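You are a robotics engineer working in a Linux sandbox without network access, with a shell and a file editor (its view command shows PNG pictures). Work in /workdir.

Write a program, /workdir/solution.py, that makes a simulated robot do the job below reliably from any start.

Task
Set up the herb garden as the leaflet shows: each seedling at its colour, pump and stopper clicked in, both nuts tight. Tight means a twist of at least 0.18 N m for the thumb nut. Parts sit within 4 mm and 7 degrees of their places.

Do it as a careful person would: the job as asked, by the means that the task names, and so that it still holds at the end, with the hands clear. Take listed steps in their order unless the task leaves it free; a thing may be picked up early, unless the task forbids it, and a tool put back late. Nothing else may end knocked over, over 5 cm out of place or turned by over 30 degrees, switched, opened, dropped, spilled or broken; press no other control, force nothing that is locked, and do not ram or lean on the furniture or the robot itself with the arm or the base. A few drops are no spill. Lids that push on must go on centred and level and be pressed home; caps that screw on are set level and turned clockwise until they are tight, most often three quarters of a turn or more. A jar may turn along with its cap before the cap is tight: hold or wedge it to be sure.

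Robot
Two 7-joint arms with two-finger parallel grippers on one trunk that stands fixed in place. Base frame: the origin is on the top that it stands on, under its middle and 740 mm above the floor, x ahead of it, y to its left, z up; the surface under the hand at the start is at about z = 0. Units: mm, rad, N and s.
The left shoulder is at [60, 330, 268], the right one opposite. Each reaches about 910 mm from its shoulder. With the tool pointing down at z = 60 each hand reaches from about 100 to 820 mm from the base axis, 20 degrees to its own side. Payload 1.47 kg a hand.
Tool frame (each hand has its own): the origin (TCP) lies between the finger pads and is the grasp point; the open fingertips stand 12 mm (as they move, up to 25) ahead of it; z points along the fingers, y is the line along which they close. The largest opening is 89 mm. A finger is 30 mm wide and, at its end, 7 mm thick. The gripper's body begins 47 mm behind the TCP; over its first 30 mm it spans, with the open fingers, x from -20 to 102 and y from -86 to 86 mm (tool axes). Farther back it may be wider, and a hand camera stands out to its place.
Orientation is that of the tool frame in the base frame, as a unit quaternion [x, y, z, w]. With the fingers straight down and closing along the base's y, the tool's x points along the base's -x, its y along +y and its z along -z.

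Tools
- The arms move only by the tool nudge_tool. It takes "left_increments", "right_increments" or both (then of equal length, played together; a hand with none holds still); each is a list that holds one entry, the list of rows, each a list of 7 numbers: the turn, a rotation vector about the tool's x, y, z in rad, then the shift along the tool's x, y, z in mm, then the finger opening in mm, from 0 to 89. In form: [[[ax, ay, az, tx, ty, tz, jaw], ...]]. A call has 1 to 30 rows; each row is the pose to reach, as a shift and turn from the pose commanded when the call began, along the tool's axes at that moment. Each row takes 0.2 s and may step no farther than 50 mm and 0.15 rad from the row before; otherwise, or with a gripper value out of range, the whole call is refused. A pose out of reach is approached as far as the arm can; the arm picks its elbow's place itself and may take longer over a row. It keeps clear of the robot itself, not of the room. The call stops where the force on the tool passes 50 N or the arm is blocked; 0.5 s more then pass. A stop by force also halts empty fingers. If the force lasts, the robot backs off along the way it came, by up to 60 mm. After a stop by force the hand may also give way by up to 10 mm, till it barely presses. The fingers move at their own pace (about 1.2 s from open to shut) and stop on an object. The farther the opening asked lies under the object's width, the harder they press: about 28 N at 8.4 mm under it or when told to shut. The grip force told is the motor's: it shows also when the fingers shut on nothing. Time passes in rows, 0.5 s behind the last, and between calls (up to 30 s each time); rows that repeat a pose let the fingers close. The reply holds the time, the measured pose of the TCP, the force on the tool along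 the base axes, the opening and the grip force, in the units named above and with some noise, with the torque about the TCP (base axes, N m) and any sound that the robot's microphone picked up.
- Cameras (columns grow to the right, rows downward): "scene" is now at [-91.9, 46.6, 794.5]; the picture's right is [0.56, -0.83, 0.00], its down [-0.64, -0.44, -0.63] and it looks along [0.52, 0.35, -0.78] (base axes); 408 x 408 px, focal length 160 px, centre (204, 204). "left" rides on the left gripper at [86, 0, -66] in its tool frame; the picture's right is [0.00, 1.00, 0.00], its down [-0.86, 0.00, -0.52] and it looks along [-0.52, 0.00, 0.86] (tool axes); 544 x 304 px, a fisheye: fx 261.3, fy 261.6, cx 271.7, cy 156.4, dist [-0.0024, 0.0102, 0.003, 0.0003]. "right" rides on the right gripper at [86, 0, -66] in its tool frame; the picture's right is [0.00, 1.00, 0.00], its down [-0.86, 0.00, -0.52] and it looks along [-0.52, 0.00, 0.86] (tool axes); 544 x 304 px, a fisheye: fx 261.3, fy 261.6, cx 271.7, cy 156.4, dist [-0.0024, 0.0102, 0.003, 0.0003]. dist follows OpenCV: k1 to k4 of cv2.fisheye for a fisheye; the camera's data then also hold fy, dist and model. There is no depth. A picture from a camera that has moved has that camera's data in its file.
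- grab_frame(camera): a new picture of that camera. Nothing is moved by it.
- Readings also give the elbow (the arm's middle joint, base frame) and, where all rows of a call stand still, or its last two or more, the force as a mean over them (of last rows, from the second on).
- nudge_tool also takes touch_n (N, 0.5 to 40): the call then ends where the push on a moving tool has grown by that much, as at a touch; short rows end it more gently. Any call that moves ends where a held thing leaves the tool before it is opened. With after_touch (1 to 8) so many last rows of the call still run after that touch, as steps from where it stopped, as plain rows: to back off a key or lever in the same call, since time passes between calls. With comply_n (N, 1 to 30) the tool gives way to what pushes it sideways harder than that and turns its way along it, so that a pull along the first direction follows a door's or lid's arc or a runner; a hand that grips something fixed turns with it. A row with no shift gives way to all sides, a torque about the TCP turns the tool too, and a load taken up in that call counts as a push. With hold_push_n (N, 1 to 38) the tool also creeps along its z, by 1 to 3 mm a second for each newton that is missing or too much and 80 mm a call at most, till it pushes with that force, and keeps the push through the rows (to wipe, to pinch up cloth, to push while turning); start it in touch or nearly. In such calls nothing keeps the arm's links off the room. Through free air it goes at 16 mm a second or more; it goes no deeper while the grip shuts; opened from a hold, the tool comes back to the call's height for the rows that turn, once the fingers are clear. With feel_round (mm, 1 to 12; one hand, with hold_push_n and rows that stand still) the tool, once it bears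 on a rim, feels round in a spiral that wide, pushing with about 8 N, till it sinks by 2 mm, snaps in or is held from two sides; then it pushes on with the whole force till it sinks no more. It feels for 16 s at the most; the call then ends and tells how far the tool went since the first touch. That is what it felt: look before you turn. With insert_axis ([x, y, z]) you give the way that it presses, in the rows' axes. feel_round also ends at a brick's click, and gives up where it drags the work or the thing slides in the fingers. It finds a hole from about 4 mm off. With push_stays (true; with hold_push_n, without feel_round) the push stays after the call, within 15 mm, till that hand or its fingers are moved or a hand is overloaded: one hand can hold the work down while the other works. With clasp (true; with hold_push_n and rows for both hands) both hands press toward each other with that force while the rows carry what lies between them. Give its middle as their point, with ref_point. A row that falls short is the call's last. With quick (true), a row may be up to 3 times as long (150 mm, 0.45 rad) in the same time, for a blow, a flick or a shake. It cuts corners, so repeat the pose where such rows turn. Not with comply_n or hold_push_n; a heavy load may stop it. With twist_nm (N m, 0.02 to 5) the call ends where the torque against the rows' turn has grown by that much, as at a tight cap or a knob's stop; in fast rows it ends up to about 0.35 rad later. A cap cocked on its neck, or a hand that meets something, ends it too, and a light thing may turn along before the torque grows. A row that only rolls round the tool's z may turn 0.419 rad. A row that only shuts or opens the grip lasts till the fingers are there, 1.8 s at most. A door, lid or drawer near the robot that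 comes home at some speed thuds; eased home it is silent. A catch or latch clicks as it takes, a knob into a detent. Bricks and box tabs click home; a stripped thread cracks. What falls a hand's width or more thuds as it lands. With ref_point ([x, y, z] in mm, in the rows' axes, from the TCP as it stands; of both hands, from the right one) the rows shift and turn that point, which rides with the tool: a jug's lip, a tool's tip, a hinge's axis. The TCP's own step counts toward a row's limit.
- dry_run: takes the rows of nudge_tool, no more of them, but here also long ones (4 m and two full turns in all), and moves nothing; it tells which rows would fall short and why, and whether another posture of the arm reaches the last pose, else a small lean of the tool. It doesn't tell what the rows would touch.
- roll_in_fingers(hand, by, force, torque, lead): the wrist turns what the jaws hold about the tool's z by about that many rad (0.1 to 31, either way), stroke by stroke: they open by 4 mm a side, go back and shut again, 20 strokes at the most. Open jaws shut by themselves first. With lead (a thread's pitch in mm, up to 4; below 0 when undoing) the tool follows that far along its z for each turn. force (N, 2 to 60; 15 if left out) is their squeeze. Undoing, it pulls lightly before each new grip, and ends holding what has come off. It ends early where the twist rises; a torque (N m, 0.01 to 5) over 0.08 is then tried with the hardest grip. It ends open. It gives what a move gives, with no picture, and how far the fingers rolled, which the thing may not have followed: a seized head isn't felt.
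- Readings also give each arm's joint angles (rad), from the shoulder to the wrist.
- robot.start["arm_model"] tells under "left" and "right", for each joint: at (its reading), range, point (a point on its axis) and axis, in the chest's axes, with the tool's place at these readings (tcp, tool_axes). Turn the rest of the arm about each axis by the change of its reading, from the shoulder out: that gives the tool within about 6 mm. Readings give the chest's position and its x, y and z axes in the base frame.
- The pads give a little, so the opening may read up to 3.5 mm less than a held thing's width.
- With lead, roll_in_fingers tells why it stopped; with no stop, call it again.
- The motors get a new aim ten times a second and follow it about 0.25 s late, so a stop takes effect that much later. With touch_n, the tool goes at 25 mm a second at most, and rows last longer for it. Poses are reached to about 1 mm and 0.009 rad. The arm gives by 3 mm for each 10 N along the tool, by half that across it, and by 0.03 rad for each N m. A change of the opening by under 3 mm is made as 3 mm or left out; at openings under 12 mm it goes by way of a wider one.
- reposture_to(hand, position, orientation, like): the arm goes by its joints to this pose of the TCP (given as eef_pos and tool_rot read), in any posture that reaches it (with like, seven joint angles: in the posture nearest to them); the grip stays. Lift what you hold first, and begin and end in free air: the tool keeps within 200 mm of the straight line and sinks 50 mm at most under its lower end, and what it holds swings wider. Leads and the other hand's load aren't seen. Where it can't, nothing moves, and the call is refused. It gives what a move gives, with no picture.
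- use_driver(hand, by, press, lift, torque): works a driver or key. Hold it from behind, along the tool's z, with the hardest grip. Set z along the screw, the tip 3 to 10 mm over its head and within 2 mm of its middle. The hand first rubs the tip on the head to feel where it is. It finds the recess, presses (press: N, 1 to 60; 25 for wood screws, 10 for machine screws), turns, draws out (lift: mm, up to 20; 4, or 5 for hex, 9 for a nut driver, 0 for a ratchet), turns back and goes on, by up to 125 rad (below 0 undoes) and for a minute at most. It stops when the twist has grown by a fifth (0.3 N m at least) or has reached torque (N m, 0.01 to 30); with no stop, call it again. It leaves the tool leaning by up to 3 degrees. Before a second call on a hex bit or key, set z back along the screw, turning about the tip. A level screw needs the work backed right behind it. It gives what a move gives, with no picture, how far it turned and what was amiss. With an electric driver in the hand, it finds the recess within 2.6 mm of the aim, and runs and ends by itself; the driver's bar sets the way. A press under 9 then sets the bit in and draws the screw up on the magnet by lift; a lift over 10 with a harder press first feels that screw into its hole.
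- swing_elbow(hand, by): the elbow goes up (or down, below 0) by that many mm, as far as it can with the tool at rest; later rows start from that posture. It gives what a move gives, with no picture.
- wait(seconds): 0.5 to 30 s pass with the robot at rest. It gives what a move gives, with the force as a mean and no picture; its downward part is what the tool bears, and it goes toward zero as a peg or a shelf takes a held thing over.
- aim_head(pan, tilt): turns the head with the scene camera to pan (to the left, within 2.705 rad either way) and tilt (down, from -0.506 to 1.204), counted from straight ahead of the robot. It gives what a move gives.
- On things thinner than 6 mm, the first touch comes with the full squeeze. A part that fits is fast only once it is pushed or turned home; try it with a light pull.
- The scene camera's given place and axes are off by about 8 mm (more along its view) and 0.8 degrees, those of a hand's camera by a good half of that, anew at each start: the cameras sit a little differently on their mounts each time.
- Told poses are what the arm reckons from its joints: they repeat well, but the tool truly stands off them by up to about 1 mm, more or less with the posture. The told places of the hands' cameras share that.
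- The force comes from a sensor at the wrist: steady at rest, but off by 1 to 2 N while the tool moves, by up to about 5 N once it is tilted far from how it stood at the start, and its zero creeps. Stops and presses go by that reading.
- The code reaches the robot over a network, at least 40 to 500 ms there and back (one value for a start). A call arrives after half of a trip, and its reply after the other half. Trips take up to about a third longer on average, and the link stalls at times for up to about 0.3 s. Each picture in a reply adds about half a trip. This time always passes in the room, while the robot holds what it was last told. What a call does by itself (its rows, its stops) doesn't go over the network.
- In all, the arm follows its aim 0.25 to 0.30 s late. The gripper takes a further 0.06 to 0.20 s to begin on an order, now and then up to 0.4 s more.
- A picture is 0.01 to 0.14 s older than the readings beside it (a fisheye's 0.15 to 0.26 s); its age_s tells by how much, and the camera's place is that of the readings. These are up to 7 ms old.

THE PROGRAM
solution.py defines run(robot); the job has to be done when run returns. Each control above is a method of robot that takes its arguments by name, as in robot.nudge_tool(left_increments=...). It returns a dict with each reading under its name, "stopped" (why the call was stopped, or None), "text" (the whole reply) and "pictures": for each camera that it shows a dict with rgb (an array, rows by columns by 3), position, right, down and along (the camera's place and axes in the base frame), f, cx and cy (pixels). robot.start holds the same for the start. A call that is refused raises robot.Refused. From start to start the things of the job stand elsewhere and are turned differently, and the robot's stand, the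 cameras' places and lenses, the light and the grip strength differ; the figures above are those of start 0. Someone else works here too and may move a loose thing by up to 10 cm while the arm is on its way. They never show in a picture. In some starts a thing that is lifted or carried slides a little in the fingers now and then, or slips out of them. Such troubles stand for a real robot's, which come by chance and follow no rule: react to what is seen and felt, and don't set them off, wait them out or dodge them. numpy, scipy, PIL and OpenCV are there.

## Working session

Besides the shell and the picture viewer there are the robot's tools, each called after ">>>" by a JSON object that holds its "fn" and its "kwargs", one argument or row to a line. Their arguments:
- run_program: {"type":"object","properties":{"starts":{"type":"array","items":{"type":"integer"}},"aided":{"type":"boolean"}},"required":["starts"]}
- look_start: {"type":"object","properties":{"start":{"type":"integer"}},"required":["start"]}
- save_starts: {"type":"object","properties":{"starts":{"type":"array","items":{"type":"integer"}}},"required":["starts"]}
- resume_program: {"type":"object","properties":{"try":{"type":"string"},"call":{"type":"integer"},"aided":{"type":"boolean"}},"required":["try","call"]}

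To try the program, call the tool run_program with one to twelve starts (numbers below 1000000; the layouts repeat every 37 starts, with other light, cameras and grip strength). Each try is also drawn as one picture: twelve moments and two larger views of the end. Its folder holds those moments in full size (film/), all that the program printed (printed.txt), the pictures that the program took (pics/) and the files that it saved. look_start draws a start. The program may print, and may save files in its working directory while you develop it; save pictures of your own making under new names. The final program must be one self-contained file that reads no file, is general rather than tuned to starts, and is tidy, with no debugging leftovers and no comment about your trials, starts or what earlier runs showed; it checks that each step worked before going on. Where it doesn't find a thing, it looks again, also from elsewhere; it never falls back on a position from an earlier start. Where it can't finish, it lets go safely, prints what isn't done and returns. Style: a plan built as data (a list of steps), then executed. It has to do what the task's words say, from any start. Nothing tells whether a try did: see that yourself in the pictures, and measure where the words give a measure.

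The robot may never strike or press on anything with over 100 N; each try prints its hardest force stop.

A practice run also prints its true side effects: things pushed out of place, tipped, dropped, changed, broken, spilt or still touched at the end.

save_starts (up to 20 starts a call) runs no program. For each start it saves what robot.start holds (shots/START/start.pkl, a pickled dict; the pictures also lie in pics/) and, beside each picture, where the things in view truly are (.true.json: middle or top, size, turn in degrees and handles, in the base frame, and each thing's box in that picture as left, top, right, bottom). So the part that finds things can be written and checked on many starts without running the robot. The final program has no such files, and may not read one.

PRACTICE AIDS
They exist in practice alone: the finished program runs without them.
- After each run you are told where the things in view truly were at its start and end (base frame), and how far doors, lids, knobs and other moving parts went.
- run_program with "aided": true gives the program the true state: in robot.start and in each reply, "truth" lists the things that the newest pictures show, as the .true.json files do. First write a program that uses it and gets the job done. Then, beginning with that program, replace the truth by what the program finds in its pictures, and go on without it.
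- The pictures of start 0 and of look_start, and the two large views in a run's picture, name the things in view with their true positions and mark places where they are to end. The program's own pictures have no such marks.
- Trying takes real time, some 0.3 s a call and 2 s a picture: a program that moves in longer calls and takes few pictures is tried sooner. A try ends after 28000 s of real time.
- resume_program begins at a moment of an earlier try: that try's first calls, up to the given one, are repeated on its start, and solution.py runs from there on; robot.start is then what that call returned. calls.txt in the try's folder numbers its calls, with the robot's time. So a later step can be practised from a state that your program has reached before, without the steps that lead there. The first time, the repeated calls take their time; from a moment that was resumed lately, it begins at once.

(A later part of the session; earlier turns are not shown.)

```bash
cd /workdir; cat src/e_arms.py src/f_rig.py
```

```text
# ---------------------------------------------------------------- arms and free room

def clearance(balls, solids, enough=40.0):
    """For each set of balls (sets x balls x 4): its least distance from the solids."""
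    least = np.full(len(balls), enough)
    reach = balls[..., 3:] + enough
    lows, highs = balls[..., :3] - reach, balls[..., :3] + reach
    low, high = lows.min((0, 1)), highs.max((0, 1))
    for solid in solids:
        bottom, top = solid.corners.min(0), solid.corners.max(0)
        if np.all(bottom < high) and np.all(top > low):
            sets, members = np.nonzero(np.all((lows < top) & (highs > bottom), -1))
            near = balls[sets, members]
            np.minimum.at(least, sets, solid.distance(near[:, :3]) - near[:, 3])
    return least


def balls_at(poses, balls):
    points = balls[:, :3] @ poses[:, :3, :3].transpose(0, 2, 1) + poses[:, None, :3, 3]
    return np.concatenate([points, np.broadcast_to(balls[:, 3:], points.shape[:2] + (1,))], -1)


def ball_solids(balls):
    return [cone(radius, (z - radius, z + radius), at=(x, y)) for x, y, z, radius in balls]


class Arm:
    """The kinematics of one arm, from the robot's own description of it."""

    def __init__(self, start, side):
        model = start["arm_model"][side]
        chest = pose_of(start["chest position"], Rotation.from_matrix(np.transpose(start["chest axes"])).as_matrix())
        self.axes, self.points = unit(np.array(model["axis"]) @ chest[:3, :3].T), carry(chest, model["point"])
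        self.low, self.high = np.transpose(model["range"])
        upright = self.frames(-np.array([model["at"]]))[0]
        self.axes = np.einsum("jab,jb->ja", upright[:, :3, :3], self.axes)
        self.points = np.einsum("jab,jb->ja", upright[:, :3, :3], self.points) + upright[:, :3, 3]
        self.tool = upright[6] @ chest @ pose_of(model["tcp"], Rotation.from_matrix(np.transpose(model["tool_axes"])).as_matrix())
        self.base, self.sense = self.points[0] * (1, 1, 0), np.sign(self.axes[0, 2])
        self.keep_out = [cone(80, (0, 170), at=self.base[:2]), cone(63, (170, 345), at=self.base[:2])]

    def frames(self, joints):
        """How each link has moved, for a list of postures."""
        frames, moved = [], np.eye(4)
        for axis, point, angles in zip(self.axes, self.points, joints.T):
            link = np.tile(np.eye(4), (len(joints), 1, 1))
            link[:, :3, :3] = Rotation.from_rotvec(angles[:, None] * axis).as_matrix()
            link[:, :3, 3] = point - link[:, :3, :3] @ point
            moved = moved @ link
            frames.append(moved)
        return np.stack(frames, 1)

    def poses(self, joints):
        return self.frames(joints)[:, 6] @ self.tool

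    def pivots(self, frames):
        return np.einsum("njab,jb->nja", frames[..., :3, :3], self.points) + frames[..., :3, 3]

    def balls(self, joints):
        """The shape of the upper arm and forearm in each posture."""
        pivots = self.pivots(self.frames(joints))
        shares = np.array([0.0, 0.25, 0.5, 0.75, 1.0])[:, None]
        centres = [pivots[:, None, a] * (1 - shares) + pivots[:, None, b] * shares for a, b in ((1, 3), (3, 5))]
        radii = np.broadcast_to(np.array([85.0, 85, 70, 70, 75, 75, 65, 58, 58, 65])[:, None], (len(joints), 10, 1))
        return np.concatenate([np.concatenate(centres, 1), radii], -1)

    def links(self, joints):
        """The same shape in one posture, as solids."""
        return ball_solids(self.balls(joints[None])[0])

    def bearing(self, points):
        return np.arctan2(points[..., 1] - self.base[1], points[..., 0] - self.base[0])

    def postures(self, poses, near=None, margin=0.12):
        """Joint angles for tool poses and whether they are within reach.

        The upper arm is left untwisted, or twisted as in the posture near.
        """
        poses, free = np.asarray(poses), [0, 1, 3, 4, 5, 6]
        joints = np.zeros((len(poses), 7)) + ([0, 0, 0, 2.0, 0, 1.2, 0] if near is None else near)
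        if near is None:
            bearing = self.bearing(poses[:, :3, 3] - 240 * poses[:, :3, 2])
            joints[:, 0] = self.sense * bearing
            joints[:, 6] = self.sense * (bearing - np.arctan2(poses[:, 1, 1], poses[:, 0, 1]) - np.pi / 2)
        missed = np.arange(len(poses))
        for _ in range(25):
            frames = self.frames(joints[missed])
            now, wanted = frames[:, 6] @ self.tool, poses[missed]
            turn = Rotation.from_matrix(wanted[:, :3, :3] @ now[:, :3, :3].transpose(0, 2, 1)).as_rotvec()
            miss = np.hstack([(wanted - now)[:, :3, 3] / 300, turn])
            axes = np.einsum("njab,jb->nja", frames[..., :3, :3], self.axes)
            slopes = np.concatenate([np.cross(axes, now[:, None, :3, 3] - self.pivots(frames)) / 300, axes], 2)[:, free]
            step = np.linalg.solve(slopes @ slopes.transpose(0, 2, 1) + 1e-4 * np.eye(6), slopes @ miss[..., None])[..., 0]
            joints[np.ix_(missed, free)] += step / np.maximum(1, 2 * np.abs(step).max(1))[:, None]
            missed = missed[norm(miss) > 1e-3]
            if not len(missed):
                break
        if near is None:
            joints[:, 6] = wrap(joints[:, 6])
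        reached = np.all((joints > self.low + margin) & (joints < self.high - margin), 1)
        reached[missed] = False
        return joints, reached

    def column(self, swivel=None):
        """The arm's foot and shoulder as solids; with its first joint's angle, the shoulder's bulge too."""
        solids = [cone(70, (0, 22), at=self.base[:2]), cone(58, (0, 170), at=self.base[:2]),
                  cone(74, (170, 345), at=self.base[:2])]
        if swivel is None:
            return solids
        return solids + [cone(82, (230, 440), at=carry(standing(self.base, self.sense * swivel), (-15, self.sense * 65, 0))[:2])]


HEAD_POLE = [cone(52, (0, 62)), block((-34, 40), around(56), (0, 900), pose=spin(y=-0.26))]
TABLE_TOP = block(around(6000), around(6000), (-100, -3))
# ---------------------------------------------------------------- the robot

CALL_LIMIT = 3000
ROW_STEP, ROW_TURN, SWING = 48.0, 0.14, 1.0
CLUTTER, PRESS_LIMIT = 70.0, 45.0
CRUISE_HEIGHTS = (0, 110, 160, 210, 260, 310, 360, 410, 460, 510, 560)


class Trouble(Exception):
    """Something did not go as planned; the step may be tried again."""


class NoWay(Trouble):
    """A hand cannot get to where it was sent."""


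class GiveUp(Exception):
    """Going on would be of no use."""


class Link:
    """The robot's controls and its latest readings."""

    def __init__(self, robot):
        self.robot, self.readings, self.calls, self.clicked = robot, dict(robot.start), 0, False

    def call(self, control, **arguments):
        self.calls += 1
        if self.calls > CALL_LIMIT:
            raise GiveUp("too many attempts were needed")
        try:
            reply = getattr(self.robot, control)(**arguments)
        except self.robot.Refused as refusal:
            raise NoWay(f"{control} was refused: {refusal}") from refusal
        self.readings.update(reply)
        self.clicked |= any(sound in reply.get("heard", "") for sound in ("snap", "click"))
        return reply


class Hand:
    """One arm with its gripper and camera."""

    def __init__(self, link, side):
        self.link, self.side, self.arm = link, side, Arm(link.readings, side)
        self.opening, self.mount = 89.0, np.zeros(6)
        self.gains = white_balance(link.readings["pictures"][side])
        self.load, self.load_pose, self.setbacks = None, None, []

    def reading(self, name):
        return np.array(self.link.readings[f"{self.side}_{name}"], float)

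    @property
    def pose(self):
        return pose_of(self.reading("eef_pos"), Rotation.from_quat(self.reading("tool_rot")).as_matrix())

    @property
    def joints(self):
        return self.reading("joint angles")

    @property
    def width(self):
        return float(self.reading("gripper_width"))

    @property
    def force(self):
        return self.reading("contact_force")

    def view(self, picture):
        self.gains = white_balance(picture, self.gains)
        if self.width > 88 and not self.mount.any():
            fit = find_mount(picture, self.pose, self.gains)
            self.mount[:3] = origin(fit.pose) * (fit.quality > 0.5)
        view = View(picture, self.pose, self.width, self.mount, self.gains)
        if self.load:
            view.screens.append((self.load.kind.model, self.pose @ self.load_pose))
        return view

    def look(self):
        return self.view(self.link.call("grab_frame", camera=self.side)["pictures"][self.side])

    def nudge(self, poses, **options):
        start = self.pose
        rows = [[*turn_between(start, pose), *carry(inverse(start), origin(pose)), self.opening] for pose in poses]
        return self.link.call("nudge_tool", **{f"{self.side}_increments": [np.round(rows, 5).tolist()]}, **options)

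    def follow(self, path, step=ROW_STEP, **options):
        """Moves along a list of poses and comes to rest. Tells whether a touch stopped it first."""
        done = 0
        while done < len(path):
            poses = [self.pose]
            while done < len(path) and len(poses) < 20:
                poses += line_of(poses[-1], path[done], step, ROW_TURN)
                done += 1
            reply = self.nudge(poses[1:] + [poses[-1]] * 2 * (done == len(path)), **options)
            if reply["stopped"]:
                if "as much as was asked" in reply["stopped"]:
                    return True
                raise Trouble(reply["stopped"])
            if f"{self.side} hand out of reach" in reply["text"] and norm(origin(self.pose) - origin(poses[-1])) > 3:
                raise NoWay(f"the {self.side} hand fell short of {origin(poses[-1]).round()}")
        return False

    def move(self, pose, step=ROW_STEP, **options):
        return self.follow(line_of(self.pose, pose, step, ROW_TURN), step, **options)

    def descend(self, pose):
        """Goes down to a pose, ready to stop at anything in the way."""
        if self.move(pose, step=5, touch_n=6) and self.pose[2, 3] > pose[2, 3] + 2:
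            self.setbacks += [pose, pose @ spin(z=np.pi)]
            raise Trouble(f"the {self.side} hand met something at {origin(self.pose).round()}")

    def settle(self, pose):
        """Makes good what the arm fell short of a pose."""
        for _ in range(2):
            if norm(origin(self.pose) - origin(pose)) > 0.4 or norm(turn_between(self.pose, pose)) > 0.004:
                self.move(pose, step=5, touch_n=6)

    def lower(self, pose, start):
        """Lowers the load, slowly from a height above a tool pose on, till it bears. Returns how far above the pose that is."""
        if self.pose[2, 3] < pose[2, 3] + start - 2 or not self.move(raised(pose, start), step=5, touch_n=5):
            self.settle(raised(pose, min(start, self.pose[2, 3] - pose[2, 3])))
            self.move(raised(pose, -6), step=1.5, touch_n=4)
        note("lowered", self, pose)
        return self.pose[2, 3] - pose[2, 3]

    def feel(self, force, radius):
        """Feels round for the opening under the load. Tells whether the load sank or is held from two sides."""
        down = (self.pose[:3, :3].T @ -UP).tolist()
        reply = self.nudge([self.pose] * 2, hold_push_n=force, feel_round=radius, insert_axis=down)
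        note("felt", self, self.pose, extra(reply))
        return bool(reply["stopped"])

    def press(self, floor):
        """Presses down harder and harder, till a click or the height floor, and takes the strain off again."""
        aim = origin(self.pose)
        for _ in range(16):
            if self.link.clicked or self.force[2] > PRESS_LIMIT or self.pose[2, 3] < floor:
                break
            step = np.r_[0.15 * self.force[:2], -np.clip((PRESS_LIMIT + 2 - self.force[2]) / 2, 1, 3.5)]
            stopped = self.nudge([shift(*step) @ self.pose] * 3)["stopped"]
            aim = origin(self.pose) if stopped else aim + step
            note("press", self, raised(self.pose, floor + 7 - self.pose[2, 3]), self.link.clicked)
        self.move(shift(*origin(self.pose) - aim) @ self.pose, step=4)
        note("eased", self)

    def screw(self, torque):
        """Turns what stands between the fingers clockwise till it resists with a torque. Returns how far, or None."""
        rolled = 0.0
        for _ in range(12):
            reply = self.link.call("roll_in_fingers", hand=self.side, by=15, force=20, torque=torque, lead=1.0)
            note("rolled", self, self.pose, extra(reply))
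            rolled += reply.get("fingers rolled", 0.0)
            if "rose to the torque" in (reply["stopped"] or ""):
                return rolled
            if rolled > 70:
                break
        return None

    def rise(self, height):
        """Goes straight up, slowly at first, as far as the arm reaches."""
        start = self.pose
        with contextlib.suppress(NoWay):
            self.follow([raised(start, part) for part in (2, 5, 9, 15, 25, 40, 60) if part < height] + [raised(start, height)], 25)

    @contextlib.contextmanager
    def dipping(self):
        """Whatever happens meanwhile, the hand comes back up to its present height."""
        height = self.pose[2, 3]
        try:
            yield
        finally:
            if self.pose[2, 3] < height - 2:
                self.rise(height - self.pose[2, 3])

    def grip(self, opening):
        self.opening = float(np.clip(opening, 0, 89))
        self.nudge([self.pose])

    def holds(self, kind):
        return self.reading("grip_force") > 5 and max(kind.width - 4, self.opening + 0.8, 3) < self.width < kind.width + 3

    def solids(self, joints):
        """The room that this arm takes in a posture."""
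        gripper = balls_at(self.arm.poses(joints[None]), rod((20, 0, -60), (0, 0, -200), 95, 3))[0]
        return self.arm.column(joints[0]) + self.arm.links(joints) + ball_solids(gripper)

    def load_balls(self):
        return balls_at(self.load_pose[None], part_balls(self.load.kind))[0] if self.load else None

    @staticmethod
    def shape(opening, load):
        return gripper_balls(round(opening)) if load is None else np.vstack([gripper_balls(round(opening)), load])

    def room(self, joints, things, body, opening, load=None):
        """For each posture, the distances that the arm keeps from the things and from the robot's body."""
        balls = balls_at(self.arm.poses(joints), self.shape(opening, load))
        links = self.arm.balls(joints)[:, 3:]
        return (np.minimum(clearance(balls, things), clearance(links, things) + 12),
                np.minimum(clearance(balls, body + self.arm.keep_out), clearance(links, body) + 12))

    def ladder(self, pose, near, things, body, opening, load):
        """Poses straight above a pose and their postures, as far up as the hand can go."""
        poses = np.array([raised(pose, height) for height in np.arange(0, max(580 - pose[2, 3], 1), 23.0)])
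        joints, reached = self.arm.postures(poses, near, margin=0.03)
        room = np.minimum(*self.room(joints, things, body, opening, load))
        fine = reached & (room > min(room[0], 3) - 1)
        count = 1 + np.argmin(np.append(fine[1:], False))
        return poses[:count], joints[:count]

    def detours(self, ends, height):
        """Lists of postures by way of which the hand may get from one end to the other: farther out, or upright at some radius."""
        arm, poses = self.arm, self.arm.poses(ends)
        outward = unit((poses[:, :3, 3] - arm.base) * (1, 1, 0))
        for run in (50, 130):
            joints, reached = arm.postures([shift(*run * way) @ pose for way, pose in zip(outward, poses)], ends)
            if reached.all():
                yield list(joints)
        joints, reached = arm.postures([tool_down(arm.base + (radius, 0, height), np.pi) for radius in (400, 300, 220, 160)])
        for middle in joints[reached]:
            yield [np.r_[end[0] + end[2], middle[1:6], end[6]] for end in ends]

    def route(self, goal, things, body):
        """The shortest clear way to a pose: a pose straight above the hand, postures across and a pose above the goal."""
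        arm, opening, load = self.arm, self.width, self.load_balls()
        rise, rise_joints = self.ladder(self.pose, self.joints, things, body, opening, load)
        fall, fall_joints = self.ladder(goal, arm.postures([goal])[0][0], things, body, opening, load)
        ways = {}
        for height in CRUISE_HEIGHTS:
            up, down = (min(np.searchsorted(poses[:, 2, 3], height), len(poses) - 1) for poses in (rise, fall))
            first, last = rise_joints[up], fall_joints[down]
            for detour in [[], *self.detours(np.array([first, last]), height)]:
                stations = [first, *detour, last]
                joints = np.vstack([between(a, b, 0.06) for a, b in zip([first] + stations, stations)])
                run = np.cumsum(norm(np.diff(arm.poses(joints)[:, :3, 3], axis=0, prepend=[origin(rise[up])])))
                ways[run[-1] + (46 if self.load else 23) * (up + down) + 40 * len(detour)] = up, down, stations, joints, run
        best, widest = None, -12.0
        for _, (up, down, stations, joints, run) in sorted(ways.items()):
            from_things, from_body = self.room(joints, things, body, opening, load)
            room = np.minimum(from_things, from_body + 4)
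            wanted = np.minimum(22, np.minimum(max(room[0], -9) + run / 4, max(room[-1], -9) + (run[-1] - run) / 4))
            lowest = balls_at(arm.poses(joints), self.shape(opening, load))[..., 2].min()
            spare = min(np.min(room - wanted), (lowest - CLUTTER) / 10)
            if spare > widest:
                best, widest = (rise[up], stations, fall[down]), spare
            if spare >= -0.5:
                break
        if best is None:
            raise NoWay(f"the {self.side} hand has no clear way to {origin(goal).round()}")
        return best

    def back_out(self, things, body):
        """Moves level to where there is more room, as from under the other arm's shoulder."""
        load = self.load_balls()
        top = self.ladder(self.pose, self.joints, things, body, self.width, load)[0][-1]
        ways = np.array([[shift(*carry(spin(z=k * np.pi / 6), (run, 0, 0))) @ top for run in range(0, 91, 15)] for k in range(12)])
        joints, reached = self.arm.postures(ways.reshape(-1, 4, 4), self.joints, margin=0.03)
        room = np.where(reached, np.minimum(*self.room(joints, things, body, self.width, load)), -99).reshape(12, -1)
        best = np.argmax(np.where(room.min(1) > min(room[0, 0], 5) - 1, room.sum(1), -np.inf))
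        if room[best, -1] > room[0, 0] + 5:
            self.follow([top, ways[best, -1]], 25)

    def go(self, goal, things, body):
        try:
            top, stations, above = self.route(goal, things, body)
        except NoWay:
            self.back_out(things, body)
            top, stations, above = self.route(goal, things, body)
        if top[2, 3] > self.pose[2, 3] + 1:
            self.move(top)
        for first, last in zip(stations, stations[1:]):
            weights = np.array([1, 1, 1, 1, 1, 1, 0.3])
            for posture in np.linspace(first, last, int(np.ceil(np.abs((last - first) * weights).max() / SWING)) + 1)[1:]:
                self.reposture(above if np.allclose(posture, stations[-1]) else self.arm.poses(posture[None])[0], posture)
        self.move(goal)

    def reposture(self, pose, posture):
        reply = self.link.call("reposture_to", hand=self.side, position=origin(pose).tolist(),
                               orientation=Rotation.from_matrix(pose[:3, :3]).as_quat().tolist(), like=posture.tolist())
        if reply["stopped"]:
            raise Trouble(reply["stopped"])


def between(first, last, step):
    return np.linspace(first, last, int(np.abs(last - first).max() / step) + 2)[1:]
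```

```bash
cd /workdir; cat src/g_bench.py src/h_grasps.py
```

```text
# ---------------------------------------------------------------- the two hands at the table

PARKING = ((90, 427, 500, 70), (115, 427, 500, 45), (65, 427, 500, 95),
           (90, 250, 560, 0), (40, 250, 560, 0), (0, 230, 560, 0), (-35, 230, 560, 0))
TALLEST = 270
MOUNT_PLAY = np.array([4, 4, 7, 0.008, 0.008, 0.008])


class Bench:
    """Moves the hands about the table and keeps track of what stands on it."""

    def __init__(self, robot):
        self.link = Link(robot)
        self.hands = [Hand(self.link, side) for side in ("left", "right")]
        self.things = [Thing(name) for name, kind in KINDS.items() for _ in range(kind.count)]
        pictures = robot.start["pictures"]
        scene = View(pictures["scene"], gains=white_balance(pictures["scene"]))
        self.wall = find_wall([scene] + [hand.view(pictures[hand.side]) for hand in self.hands])
        self.middle = carry(inverse(self.wall), scene.onto(scene.centre, 0.0))[1]
        self.area = (-840, -40), (self.middle - 720, self.middle + 800)
        self.unexplored = [block(around(6000), around(6000), (0, TALLEST))]
        self.doubts, self.spots = [], np.zeros((0, 3))
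        self.fixed = HEAD_POLE + [solid for hand in self.hands for solid in hand.arm.column()]
        self.parking = {hand: self.parking_posture(hand) for hand in self.hands}

    def named(self, name):
        return [thing for thing in self.things if thing.name == name]

    def other(self, hand):
        return self.hands[hand is self.hands[0]]

    def resting(self, *without):
        carried = [hand.load for hand in self.hands]
        return [thing for thing in self.things if thing.pose is not None and thing not in (*without, *carried)]

    def solids(self, *without):
        return [TABLE_TOP, block((-25, 500), around(6000), (0, 2000), pose=self.wall), *self.unexplored,
                *(piece.placed(thing.pose) for thing in self.resting(*without) for piece in thing.kind.hull)]

    def scenery(self, point, *without):
        """The things that may stand before or behind a point in a close picture."""
        near = [thing for thing in self.resting(*without) if norm(thing.middle[:2] - point[:2]) < thing.kind.reach + 200]
        robot = [solid for solid in self.fixed if solid.distance(point) < 250]
        return [(robot, np.eye(4))] * bool(robot) + [(thing.kind.model, thing.pose) for thing in near]

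    def relocate(self, thing, pose):
        """Notes that a thing has moved, and with it all that is fitted together with it."""
        motion = pose @ np.linalg.inv(thing.pose)
        for member in self.things:
            if member.root is thing.root:
                member.pose = motion @ member.pose

    def free_spots(self, thing, kind, towards):
        """Poses for a thing on the bare table in the attitude of a kind, well apart and the handiest first."""
        spots = self.spots[self.spots[:, 2] > min(kind.reach + 30, 110)] * (1, 1, 0)
        detour = norm(spots - thing.middle) + 0.5 * norm(spots - towards) + 2 * np.maximum(norm(spots) - 500, 0)
        balls, solids, chosen = part_balls(kind), self.solids(thing)[1:], []
        for spot in spots[np.argsort(detour)]:
            if len(chosen) < 30 and all(norm(spot - other) > 60 for other in chosen):
                poses = np.array([standing(spot, yaw) @ kind.rest for yaw in kind.headings(np.pi / 4)])
                clear = poses[clearance(balls_at(poses, balls), solids + HEAD_POLE) > 30]
                chosen += [spot] * bool(len(clear))
                yield from clear

    def body(self, hand, parked=True):
        """The rest of the robot, as it stands or as it will once the other hand is parked."""
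        other = self.other(hand)
        return HEAD_POLE + other.solids(self.parking[other] if parked else other.joints)

    def parking_posture(self, hand):
        """A posture beside the table's middle that an arm can swing to without nearing the wall.

        Where the upper arm stands upright in it, it is twisted so that the shoulder's bulge faces outward too.
        """
        arm, outward = hand.arm, np.sign(hand.arm.base[1]) * DEG
        for bearing, radius, height, twist in PARKING:
            sweep = np.linspace(arm.bearing(origin(hand.pose)), bearing * outward, 12)
            way = arm.base + np.c_[np.cos(sweep), np.sin(sweep), 0 * sweep] * np.r_[[200] * 11, radius][:, None]
            if carry(inverse(self.wall), way)[:, 0].max() < -170:
                break
        posture = arm.postures([tool_down(way[-1] + height * UP, bearing * outward + np.pi)])[0][0]
        return posture + arm.sense * outward * twist * np.array([1, 0, -1, 0, 0, 0, 0])

    def park(self, hand):
        posture = self.parking[hand]
        pose = hand.arm.poses(posture[None])[0]
        if norm(origin(hand.pose) - origin(pose)) > 10:
            hand.go(pose, self.solids(), self.body(hand, parked=False))
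        if np.abs(hand.joints - posture).max() > 0.3:
            hand.reposture(pose, posture)

    def travel(self, hand, goal):
        """Brings a hand to a pose by a clear way, with the other hand parked."""
        self.park(self.other(hand))
        hand.go(goal, self.solids(), self.body(hand))

    def sight(self, camera, points, solids=()):
        """How well a hand's camera in a pose would show each of the points, from 0 to 1."""
        local = carry(inverse(camera), points)
        distance = norm(local)
        across, down = (unit(local[:, :2]) * np.arccos(local[:, 2:] / distance[:, None])).T
        seen = (np.abs(across) < 0.9) & (np.abs(down) < 0.52) & ((down < 0.1) | (np.abs(across) < 0.25))
        if solids:
            seen[seen] = first_hits(solids, origin(camera), points[seen] - origin(camera))[0] > 1
        return seen * np.minimum(520 / distance, 1) ** 2

    def blinds(self, hand, joints):
        """What may stand between a hand's camera and the table."""
        upright = [piece.placed(thing.pose) for thing in self.resting() if thing.name in BY_THE_WALL for piece in thing.kind.hull]
        return upright + self.fixed + hand.arm.links(joints)

    def vantages(self, hands, points, weights, aims, distance, used):
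        """Hands and clear poses by how much they show of the weighted points, unlike the views used so far."""
        turns = np.array([tool_down((0, 0, 0), yaw * DEG, pitch * DEG) for pitch in (-31, -15, 0) for yaw in range(0, 360, 20)])
        offsets = -distance * (turns @ CAMERA)[:, :3, 2] - (turns @ CAMERA)[:, :3, 3]
        poses = np.array([shift(*(aim + offset)) @ turn for aim in aims for offset, turn in zip(offsets, turns)])
        choices = []
        for hand in hands:
            near = poses[(norm(poses[:, :2, 3] - hand.arm.base[:2]) < 760) & (poses[:, 0, 3] > -150)]
            if not len(near):
                continue
            joints, reached = hand.arm.postures(near, margin=0.25)
            idle = bool(used) and used[-1].mount is not hand.mount
            for pose, posture in zip(near[reached], joints[reached]):
                novelty = min([2, *(norm(turn_between(view.tool, pose)) + norm(origin(view.tool) - origin(pose)) / 300 for view in used)])
                appeal = novelty / (1 + 0.15 * idle + 0.05 * np.abs(posture - hand.joints).max() + 0.1 * abs(posture[4]))
                choices.append((appeal * self.sight(pose @ CAMERA, points) @ weights, appeal, hand, pose, posture))
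        solids, bodies, checked = self.solids(), {hand: self.body(hand) for hand in hands}, []
        for hope, appeal, hand, pose, posture in sorted(choices, key=lambda choice: -choice[0])[:300]:
            while checked and checked[-1][0] >= hope:
                yield checked.pop()[1:]
            if hope > 0 and min(hand.room(posture[None], solids, bodies[hand], 89))[0] > 30:
                gain = appeal * self.sight(pose @ CAMERA, points, self.blinds(hand, posture)) @ weights
                checked = sorted([*checked, (gain, hand, pose)], key=lambda choice: choice[0])
        yield from (choice[1:] for choice in reversed(checked))

    def snapshot(self, hands, points, weights, aims, distance, views):
        """Adds a picture from the best vantage that a hand can get to, and returns that hand."""
        for hand, pose in itertools.islice(self.vantages(hands, points, weights, aims, distance, views), 8):
            with contextlib.suppress(NoWay):
                self.travel(hand, pose)
                views.append(hand.look())
                return hand
        return None

    def views_of(self, hand, thing, distances):
        """Pictures of a thing from different sides, as many as the hand can get."""
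        points, views = carry(thing.pose, thing.kind.corners), []
        aims = [carry(thing.pose, (share * thing.kind.reach, 0, thing.kind.height)) for share in (0, -0.5, 0.5)]
        for distance in distances:
            self.snapshot([hand], points, np.ones(len(points)), aims, distance, views)
        return views

    def survey(self, focus=None):
        """Looks over the table, first round a focus if there is one, till the things without a pose are found."""
        lost = [thing for thing in self.things if thing.pose is None]
        points, aims = (level_grid(self.wall, *self.area, cell).reshape(-1, 3) for cell in (50, 190))
        unseen, views, before = np.ones(len(points)), [], []
        if focus is not None:
            aims = np.vstack([aims, focus * (1, 1, 0)])

        def trust(point):
            aside = abs(carry(inverse(self.wall), point)[1] - self.middle - 100) if focus is None else 2 * norm(point - focus)
            return 0.4 ** sum(norm((point - doubt)[:2]) < 25 for doubt in self.doubts) / (1 + (aside / 700) ** 4)

        for radius, looks in zip((110, 200, 400, 1000, 2000), (6 if focus is None else 2, 3, 3, 4, 4)):
            wanted = 1 if focus is None else np.exp(-0.5 * (norm(points - focus) / radius) ** 2)
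            for _ in range(looks):
                if hand := self.snapshot(self.hands, points, unseen * wanted, aims, 520 if focus is None else 420, views):
                    unseen *= 1 - 0.7 * self.sight(views[-1].pose, points, self.blinds(hand, hand.joints))
            for thing in lost:
                thing.pose = None
            chart = Chart(views, self.wall, *self.area, 4.0)
            scores = search(chart, self.things, self.fixed, trust, spilt=focus is not None)
            doubtful = [thing for thing, score in scores.items() if score < 0.6
                        and not any(name == thing.name and norm(thing.middle - place) < 25 for name, place in before)]
            if len(scores) == len(lost) and not doubtful:
                break
            before = [(thing.name, thing.middle) for thing in scores]
            points = np.vstack([points, *(carry(thing.pose, (0, 0, thing.kind.height)) for thing in doubtful)])
            unseen = np.append(unseen, [25 * (0.7 - scores[thing]) for thing in doubtful])
        if focus is None:
            self.unexplored, self.spots = [], chart.bare_spots()
        for thing in lost:
            if thing.pose is None:
                raise GiveUp(f"the {thing.name} was not found")
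        return views

    def explore(self):
        """Finds everything, and the spots of bare table that are clear of the wooden rests under the parts."""
        views = self.survey()
        for hand in self.hands:
            views += self.calibrate(hand, views)
        for thing in self.things:
            if thing.name not in BY_THE_WALL:
                thing.pose = measure(thing, views, 8, self.scenery(thing.middle, thing), turned=True).pose
            if thing.kind.support:
                footprint = thing.kind.hull[0].placed(standing(origin(thing.pose) * (1, 1, 0) - UP, heading(thing.pose)))
                self.spots[:, 2] = np.minimum(self.spots[:, 2], footprint.distance(self.spots * (1, 1, 0)) - 25)

    def examine(self, thing, slack, spilt=False):
        """Measures a thing closely from several sides and tells whether it is there. If spilt, it may lie any way."""
        hand = min(self.hands, key=lambda hand: norm(thing.middle - hand.arm.base))
        views = self.views_of(hand, thing, (320, 280, 400) if thing.kind.reach > SMALL else (220, 220, 340))
        if not views:
            return False
        others, place = self.scenery(thing.middle, thing), standing(thing.middle * (1, 1, 0))
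        guesses = [thing] + [Thing(thing.name, place @ kind.rest) for kind in ATTITUDES[thing.name] if spilt and kind is not thing.kind]
        fit = max((measure(guess, views, slack, others, turned=spilt) for guess in guesses), key=lambda fit: fit.quality)
        note("locate", thing, fit)
        if fit.quality > 0.4:
            self.relocate(thing, fit.pose)
        return fit.quality > 0.4

    def seek(self, thing):
        """Finds a thing again that is not where it was taken to be."""
        if (thing.base or thing.askew or thing.kind.reach > SMALL) and self.examine(thing, 25):
            return
        if thing.base or any(rider.base is thing for rider in self.things):
            raise Trouble(f"the {thing.name} cannot be made out")
        former, focus = thing.pose, thing.middle * (1, 1, 0)
        for _ in range(3):
            thing.pose, thing.askew = None, False
            try:
                self.survey(focus)
            finally:
                thing.pose = former if thing.pose is None else thing.pose
            if self.examine(thing, 10, spilt=True):
                return
            self.doubts.append(thing.middle)

    def calibrate(self, hand, far_views):
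        """Finds how a hand's camera sits on its mount from several views of one thing, and returns those."""
        for thing in [*self.named("tank"), *self.named("deck"), *self.named("lamp"), *self.named("basket")]:
            if norm(thing.middle - hand.arm.base) < 640:
                views = self.views_of(hand, thing, (300, 220, 220, 300))
                if len(views) >= 3:
                    own = views + [view for view in far_views if view.mount is hand.mount]
                    others = self.scenery(thing.middle, thing)
                    thing.pose = measure(thing, own, 10, others, turned=True).pose
                    fit = measure(thing, own, 8, others, MOUNT_PLAY)
                    if fit.quality > 0.4:
                        thing.pose = fit.pose
                        return views
                    hand.mount[:] = 0
        return []
# ---------------------------------------------------------------- choosing grasps

PITCHES = np.arange(-60, 61, 10) * DEG
PAD_BACK, FINGER_HALF = 11.0, 15.0
APPROACH_GAP, RELEASE_GAP, TABLE_GAP = 16.0, 9.0, 3.0
AWKWARD = 6.5
SHUT, SHOVE_GAP = 4.0, 16.0


@functools.cache
def grips(kind):
    """The tool's poses in a part's frame in which it can hold the part, and how awkward each is."""
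    x, y, z = carry(kind.rest, (0, kind.across, kind.waist))
    poses, costs = [], []
    for (rank, hold), slide, roll, pitch, yaw in itertools.product(enumerate(kind.holds), kind.slides, kind.rolls, PITCHES,
                                                                   (0, np.pi) if kind.facets == 1 else (0,)):
        pads = (x + slide, y, max(z, hold + PAD_BACK * np.cos(pitch) + FINGER_HALF * abs(np.sin(pitch))))
        poses.append(inverse(kind.rest) @ tool_down(pads, yaw, pitch) @ spin(x=roll) @ shift(z=PAD_BACK - finger_tips(kind.width)))
        costs.append((0.3 * rank + abs(slide) / 25) * (2.5 if kind.tilt else 1) + 10 * abs(roll))
    poses, costs = np.array(poses), np.array(costs)
    fits = clearance(balls_at(poses, gripper_balls(round(kind.width + APPROACH_GAP))), kind.hull) > 1
    return poses[fits], costs[fits]


def squared(kind, held):
    """A part's pose in the tool frame once the closing fingers have turned and centred it."""
    pads = shift(z=finger_tips(kind.width) - PAD_BACK)
    held = pads @ spin(*np.cross(held[:3, 1], (0, np.sign(held[1, 1]), 0))) @ inverse(pads) @ held
    return shift(y=-carry(held, (0, kind.across, 0))[1]) @ held


def strain(bench, hand, poses, opening, rise, without):
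    """How awkward tool poses are for a hand that comes down from rise above them; infinite if impossible."""
    arm, flat = hand.arm, poses.reshape(-1, 4, 4)
    sideways, slant = np.abs(flat[:, 2, 1]), np.arccos(np.clip(-flat[:, 2, 2], -1, 1))
    costs = 4 * sideways + 2 * slant ** 2 + slant / 2
    left = np.flatnonzero((norm(flat[:, :2, 3] - arm.base[:2]) < 880) & (slant < 1.15) & (sideways < 0.5))
    for setback in hand.setbacks:
        gaps = np.sum(((flat - setback)[:, :3] / (0.9, 0.9, 0.9, 70)) ** 2, (1, 2))
        costs += 2 * np.exp(-gaps) + 2 * np.exp(-12 * gaps)
    solids, body = bench.solids(*without), bench.body(hand)
    for height in (0, rise):
        if len(left):
            joints, reached = arm.postures(shift(z=height) @ flat[left], margin=0.07)
            left, joints = left[reached], joints[reached]
        if len(left):
            from_things, from_body = hand.room(joints, solids, body, opening)
            slack = np.minimum(joints - arm.low, arm.high - joints).min(1)
            costs[left] += (2 * np.maximum(1 - from_things / 10, 0) ** 2 + 3 * np.maximum(1 - from_body / 35, 0) ** 2
                            + 2 * np.maximum(1 - slack / 0.45, 0) ** 2 + 4 * (slack < 0.12) + 0.3 * np.abs(joints[:, 4])
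                            + 3 * np.maximum(0.7 - np.abs(joints[:, [3, 5]]), 0).sum(1))
            left = left[(from_things > 0.5) & (from_body > 3)]
    if len(left):
        aloft = flat[left]
        aloft[:, 2, 3] = 260
        costs[left] += 4 * (clearance(balls_at(aloft, gripper_balls(round(opening))), body) < 5)
    result = np.full(len(flat), np.inf)
    result[left] = costs[left]
    return result.reshape(poses.shape[:-2])


def headroom(kind):
    """How far above its grip a hand has a part clear of its fingers and in sight."""
    return kind.top - min(kind.holds) + 32


@dataclass
class Goal:
    """Where a part is to be let go of, coming down from rise above; with upright, by a tool that is not pitched."""
    pose: np.ndarray
    rise: float
    upright: bool = False


@dataclass
class Grasp:
    """A hand, a thing, the turn that stands for the thing's pose and the tool's pose in that turned frame."""
    cost: float
    hand: Hand
    thing: Thing
    turn: np.ndarray
    grip: np.ndarray

    @property
    def tool(self):
        return self.thing.pose @ self.turn @ self.grip


def leaving(bench, hand, thing, pose, held):
    """The cost of picking a thing up from a pose, for each of its turns and each of the grips held."""
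    kind = thing.kind
    return strain(bench, hand, pose @ kind.turns[:, None] @ held, kind.width + APPROACH_GAP, headroom(kind), [thing])


def arriving(bench, hand, thing, goal, held):
    """The same for setting it down at a goal."""
    kind = thing.kind
    costs = strain(bench, hand, goal.pose @ kind.turns[:, None] @ held, kind.width + RELEASE_GAP, goal.rise, [thing])
    return costs + np.where(goal.upright & (held[:, 2, 2] > -0.99), np.inf, 0)


def best_grasp(bench, things, goal, hands, stay=0.0):
    """The least awkward way to take one of the things to a goal, if any. stay weighs a turn of the tool."""
    found = []
    for hand, thing in itertools.product(hands, things):
        kind = thing.kind
        held, costs = grips(kind)
        costs = costs + arriving(bench, hand, thing, goal, held).min(0)
        held, costs = held[np.isfinite(costs)], costs[np.isfinite(costs)]
        if len(held):
            likeness = np.einsum("tgab,ab->tg", (thing.pose @ kind.turns[:, None] @ held)[..., :3, :3], hand.pose[:3, :3])
            total = costs + leaving(bench, hand, thing, thing.pose, held) + stay * np.sqrt(np.abs(3 - likeness))
            turn, grip = np.unravel_index(np.argmin(total), total.shape)
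            found.append(Grasp(total[turn, grip], hand, thing, kind.turns[turn], held[grip]))
    return min((grasp for grasp in found if np.isfinite(grasp.cost)), key=lambda grasp: grasp.cost, default=None)


def on_table(kind, spot):
    return Goal(raised(spot, TABLE_GAP), headroom(kind))


def staging(bench, thing, goal):
    """The cost of taking a thing to a goal by way of the table, and where to put it there.

    It is stood upright if that is easy enough, and else laid where it can be stood upright next.
    """
    start, upright, best = thing.pose, KINDS[thing.name], (np.inf, thing, None)
    held, costs = grips(thing.kind)
    exits = [(hand, costs + leaving(bench, hand, thing, start, held).min(0)) for hand in bench.hands]
    exits = [(hand, held[costs < np.inf], costs[costs < np.inf]) for hand, costs in exits if costs.min() < np.inf]
    for kind in [kind for kind in ATTITUDES[thing.name] if kind.tilt <= thing.kind.tilt and exits]:
        found = []
        for spot in bench.free_spots(thing, kind, origin(goal.pose)) if best[0] > 2 * AWKWARD else ():
            first = min(np.min(costs + arriving(bench, hand, thing, on_table(kind, spot), held)) for hand, held, costs in exits)
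            if first < np.inf:
                thing.pose = spot
                onward = goal if kind is upright else on_table(upright, standing(thing.middle * (1, 1, 0)))
                second, thing.pose = best_grasp(bench, [thing], onward, bench.hands), start
                if second:
                    detour = norm(origin(spot) - thing.middle) / 300 + 5 * (kind is not upright)
                    found.append((first + second.cost + detour, thing, on_table(kind, spot)))
            if len(found) >= (6 if kind is upright else 16):
                break
        best = min([best, *found], key=lambda choice: choice[0])
    return best


def takeable(bench, thing, *without):
    """Whether some hand can get at a thing where it is, if other things were gone."""
    kind = thing.kind
    tools = thing.pose @ kind.turns[:, None] @ grips(kind)[0]
    return any(strain(bench, hand, tools, kind.width + APPROACH_GAP, headroom(kind), [thing, *without]).min() < 2 * AWKWARD
               for hand in bench.hands)


def best_shove(bench, thing):
    """A hand, the pose of its shut fingers behind a hemmed-in thing and the shift that pushes it into the open, if any."""
    kind, middle = thing.kind, thing.middle * (1, 1, 0)
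    balls, solids, runs = part_balls(kind), bench.solids(thing)[1:] + bench.fixed, np.arange(0, 111, 10)
    tools, pushes, costs = [], [], []
    for yaw in np.arange(0, 360, 10) * DEG:
        frame = standing(middle, yaw)
        way = frame[:3, 1]
        rooms = clearance(balls_at(np.array([shift(*run * way) @ thing.pose for run in runs]), balls), solids)
        bare = np.array([bench.spots[np.argmin(norm(bench.spots[:, :2] - (middle + run * way)[:2])), 2] for run in runs])
        free = np.minimum.accumulate(rooms) > min(rooms[0], 0) - 2
        gains = np.where(free, np.minimum(rooms - rooms[0], 25) / 4 + np.clip(bare, 0, 50) / 25 - runs / 80, -np.inf)
        best = np.argmax(gains)
        if rooms[best] < rooms[0] + 5:
            continue
        rear = carry(inverse(frame) @ thing.pose, kind.corners)[:, 1].min()
        rolling = abs(way @ np.cross(thing.pose[:3, 2], UP))
        for aside, pitch, flip in itertools.product((0, -5, 5, -10, 10), PITCHES[1:-1], (0, np.pi)):
            pads = (aside, rear - SHOVE_GAP, 3 + PAD_BACK * np.cos(pitch) + FINGER_HALF * abs(np.sin(pitch)))
            tools.append(frame @ tool_down(pads, flip, pitch) @ shift(z=PAD_BACK - finger_tips(SHUT)))
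            pushes.append((runs[best] + SHOVE_GAP / 2) * way)
            costs.append(3 * rolling + abs(aside) / 5 - gains[best])
    found = []
    for hand in bench.hands if tools else ():
        total = costs + strain(bench, hand, np.array(tools), SHUT, headroom(kind), [])
        for share in (0.5, 1):
            moved = np.array([shift(*share * push) @ tool for tool, push in zip(tools, pushes)])
            total += strain(bench, hand, moved, SHUT, headroom(kind), [thing]) / 4
        found.append((total.min(), hand, tools[np.argmin(total)], pushes[np.argmin(total)]))
    cost, *shove = min(found, key=lambda choice: choice[0], default=(np.inf,))
    return shove if cost < np.inf else None
```

```bash
cd /workdir; cat src/i_job.py
```

```text
# ---------------------------------------------------------------- handling parts

SEEN = 0.25


class Missing(Trouble):
    """A thing is not where it was taken to be."""

    def __init__(self, thing):
        super().__init__(f"the {thing.name} is not where it was")
        self.thing = thing


class Worker:
    """Picks parts up, carries them and lets go of them."""

    def __init__(self, bench):
        self.bench = bench

    def hover(self, hand, tool, height):
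        """Brings a hand to a height above a tool pose, or as near to that as it reaches."""
        bench = self.bench
        poses = np.array([raised(tool, height * share) for share in (1, 0.85, 0.7, 0.55)])
        joints, reached = hand.arm.postures(poses, margin=0.06)
        goal = poses[np.argmax(reached & (hand.room(joints, [], bench.body(hand), hand.width)[1] > 3))]
        try:
            if norm((origin(goal) - origin(hand.pose))[:2]) > 20 or norm(turn_between(goal, hand.pose)) > 0.3:
                bench.travel(hand, goal)
            elif goal[2, 3] > hand.pose[2, 3] - 5:
                hand.move(goal)
            else:
                hand.descend(goal)
        except NoWay:
            hand.setbacks.append(tool)
            raise

    def locate(self, thing, views, slack, turned=False):
        fit = measure(thing, views, slack, self.bench.scenery(thing.middle, thing), turned=turned)
        note("locate", thing, fit)
        if fit.quality < (SEEN / 2 if norm(origin(fit.pose) - origin(thing.pose)) < 1.5 else SEEN):
            raise Missing(thing)
        self.bench.relocate(thing, fit.pose)

    def mind_neighbours(self, thing, view):
        """Measures the small things round a thing anew, as far as a view shows them."""
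        for other in self.bench.resting(thing):
            if other.base is None and other.kind.reach < SMALL and norm((other.middle - thing.middle)[:2]) < thing.kind.reach + 120:
                fit = measure(other, [view], 8, self.bench.scenery(other.middle, other))
                if fit.quality > 0.5 and fit.count > 30:
                    note("locate", other, fit)
                    other.pose = fit.pose

    def fetch(self, things, goal):
        """Takes one of the things into a hand that can bring it to a goal, by way of the table if need be."""
        bench = self.bench
        for relays_left in (4, 3, 2, 1, 0):
            grasp = best_grasp(bench, things, goal, bench.hands)
            direct = grasp.cost if grasp else np.inf
            if direct < AWKWARD or not relays_left:
                break
            cost, thing, spot = min((staging(bench, thing, goal) for thing in things), key=lambda choice: choice[0])
            if cost < direct:
                self.stand(self.pick(best_grasp(bench, [thing], spot, bench.hands), spot), spot)
                things = [thing]
            elif grasp:
                break
            else:
                self.make_room(things[0])
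        return self.pick(grasp, goal)

    def make_room(self, thing):
        """Moves a loose neighbour that hems a thing in farther off, or else pushes the thing into the open."""
        bench = self.bench
        loose = [other for other in bench.resting(thing) if other.base is None and other.kind.holds]
        gaps = {other: min(piece.placed(other.pose).distance(thing.middle) for piece in other.kind.hull) for other in loose}
        near = sorted((other for other in loose if gaps[other] < thing.kind.reach + 80), key=gaps.get)
        if any(takeable(bench, thing, other) and self.set_aside(other, thing) for other in near):
            return
        if not (self.shove(thing) or any(self.set_aside(other, thing) for other in near)):
            raise Missing(thing)

    def set_aside(self, other, thing):
        """Moves another thing well away from a thing, and tells whether that was possible."""
        bench = self.bench
        for spot in bench.free_spots(other, other.kind, other.middle) if takeable(bench, other) else ():
            aside = on_table(other.kind, spot)
            if norm(origin(spot) - thing.middle) > other.kind.reach + thing.kind.reach + 110:
                if grasp := best_grasp(bench, [other], aside, bench.hands):
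                    self.stand(self.pick(grasp, aside), aside)
                    return True
        return False

    def shove(self, thing):
        """Pushes a thing over the table to where there is more room, and tells whether that was possible."""
        if thing.askew or thing.kind.support > 2 or not (shove := best_shove(self.bench, thing)):
            return False
        hand, tool, push = shove
        note("shove", hand, tool, thing.name, push)
        hand.grip(SHUT)
        self.hover(hand, tool, headroom(thing.kind))
        with hand.dipping():
            hand.descend(tool)
            hand.move(shift(*push) @ tool, step=4, touch_n=6)
            thing.pose = shift(*(origin(hand.pose) - origin(tool) - unit(push) * SHOVE_GAP / 2) * (1, 1, 0)) @ thing.pose
            hand.move(shift(*-6 * unit(push)) @ hand.pose)
        hand.grip(89)
        self.bench.seek(thing)
        return True

    def approach(self, grasp, goal):
        """Brings the open fingers over a thing, measuring it on the way, and returns the grasp as corrected."""
        if grasp is None:
            raise Trouble("no hand can take the part to its place")
        hand, thing, kind = grasp.hand, grasp.thing, grasp.thing.kind
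        note("pick", grasp)
        hand.grip(kind.width + APPROACH_GAP)
        in_sight = np.clip(65 / max(-grasp.tool[2, 0], 0.1), headroom(kind), headroom(kind) + 70)
        for height, slack in ((in_sight, 14), (headroom(kind), 4)):
            self.hover(hand, grasp.tool, height)
            view = hand.look()
            try:
                self.locate(thing, [view], slack, turned=slack > 10)
            except Missing:
                hand.setbacks.append(grasp.tool)
                raise
            if slack > 10:
                self.mind_neighbours(thing, view)
            elif thing.name == "nut" and not (thing.base or thing.askew):
                thing.pose = right_way_round(thing, view)
            grasp = best_grasp(self.bench, [thing], goal, [hand], stay=3)
            if grasp is None or thing.kind is not kind:
                raise Trouble(f"the {thing.name} needs another grasp")
        self.hover(hand, grasp.tool, headroom(kind))
        return grasp

    def pick(self, grasp, goal):
        grasp = self.approach(grasp, goal)
        hand, thing, kind = grasp.hand, grasp.thing, grasp.thing.kind
        with hand.dipping():
            hand.descend(grasp.tool)
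            hand.grip(kind.width - kind.squeeze)
            note("gripped", hand, grasp.tool)
            if not hand.holds(kind):
                hand.grip(kind.width + APPROACH_GAP)
                raise Missing(thing)
            hand.load, hand.load_pose = thing, squared(kind, inverse(hand.pose) @ thing.pose @ grasp.turn)
            if thing.askew and hand.move(raised(hand.pose, 10), step=2, touch_n=10):
                self.release(hand, thing.pose)
                raise Trouble(f"the {thing.name} is stuck")
            thing.askew = False
        return hand

    def check_load(self, hand, view):
        """Notes it if the load has slid in the fingers."""
        thing, tool, model = hand.load, hand.pose, hand.load.kind.model
        if not hand.holds(thing.kind):
            raise Trouble(f"the {thing.name} has slipped out of the fingers")
        pads = standing(carry(tool, (0, 0, finger_tips(hand.width) - PAD_BACK)), heading(tool @ spin(z=np.pi / 2)) - np.pi / 2)
        steady, slid = measure_held(thing.kind, tool @ hand.load_pose, pads, view, self.bench.scenery(origin(tool)))
        note("load", hand, steady)
        note("load", hand, slid)
        if slid.count > 30 and slid.quality > max(steady.quality + (0.1 if slid.count > 300 else 0.25), 0.4):
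            hand.load_pose = inverse(tool) @ slid.pose
            view.screens[-1] = model, slid.pose

    def aim(self, hand, goal):
        """The turn of a goal's pose at which a hand best sets down its load, if there is one."""
        costs = arriving(self.bench, hand, hand.load, goal, inverse(hand.load_pose)[None])[:, 0]
        return hand.load.kind.turns[np.argmin(costs)] if np.isfinite(costs.min()) else None

    def release(self, hand, pose):
        """Lets go of the load, which comes to rest in a pose."""
        thing = hand.load
        thing.pose, hand.load = pose, None
        hand.grip(max(hand.width + RELEASE_GAP, 16))
        hand.rise(headroom(thing.kind))

    def stand(self, hand, *spots):
        """Puts the load on the table, at a spot if one is given. If something is in the way, it tries one more."""
        bench, thing = self.bench, hand.load
        for last_try in (False, True):
            spots = itertools.chain(spots, (on_table(kind, pose) for kind in (KINDS[thing.name], thing.kind)
                                            for pose in bench.free_spots(thing, kind, origin(hand.pose))))
            for spot in spots:
                if (turn := self.aim(hand, spot)) is not None:
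                    break
            else:
                raise Trouble(f"there is no room to put the {thing.name} down")
            self.hover(hand, spot.pose @ turn @ inverse(hand.load_pose), spot.rise)
            self.check_load(hand, hand.look())
            with hand.dipping():
                if hand.lower(spot.pose @ turn @ inverse(hand.load_pose), 5) < 5 or last_try:
                    return self.release(hand, raised(spot.pose, -TABLE_GAP))
            bench.spots[norm(bench.spots[:, :2] - spot.pose[:2, 3]) < 60, 2] = 0
            spots = ()

    def free_hands(self):
        for hand in self.bench.hands:
            if hand.load:
                self.stand(hand)

    def stand_down(self):
        """Puts down whatever is still held and takes both hands out of the way."""
        self.bench.link.calls = 0
        for _ in range(3):
            with contextlib.suppress(Trouble):
                for hand in self.bench.hands:
                    hand.load = hand.load if hand.load and hand.holds(hand.load.kind) else None
                self.free_hands()
                for hand in sorted(self.bench.hands, key=lambda hand: hand.pose[2, 3]):
                    self.bench.park(hand)
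                return
```

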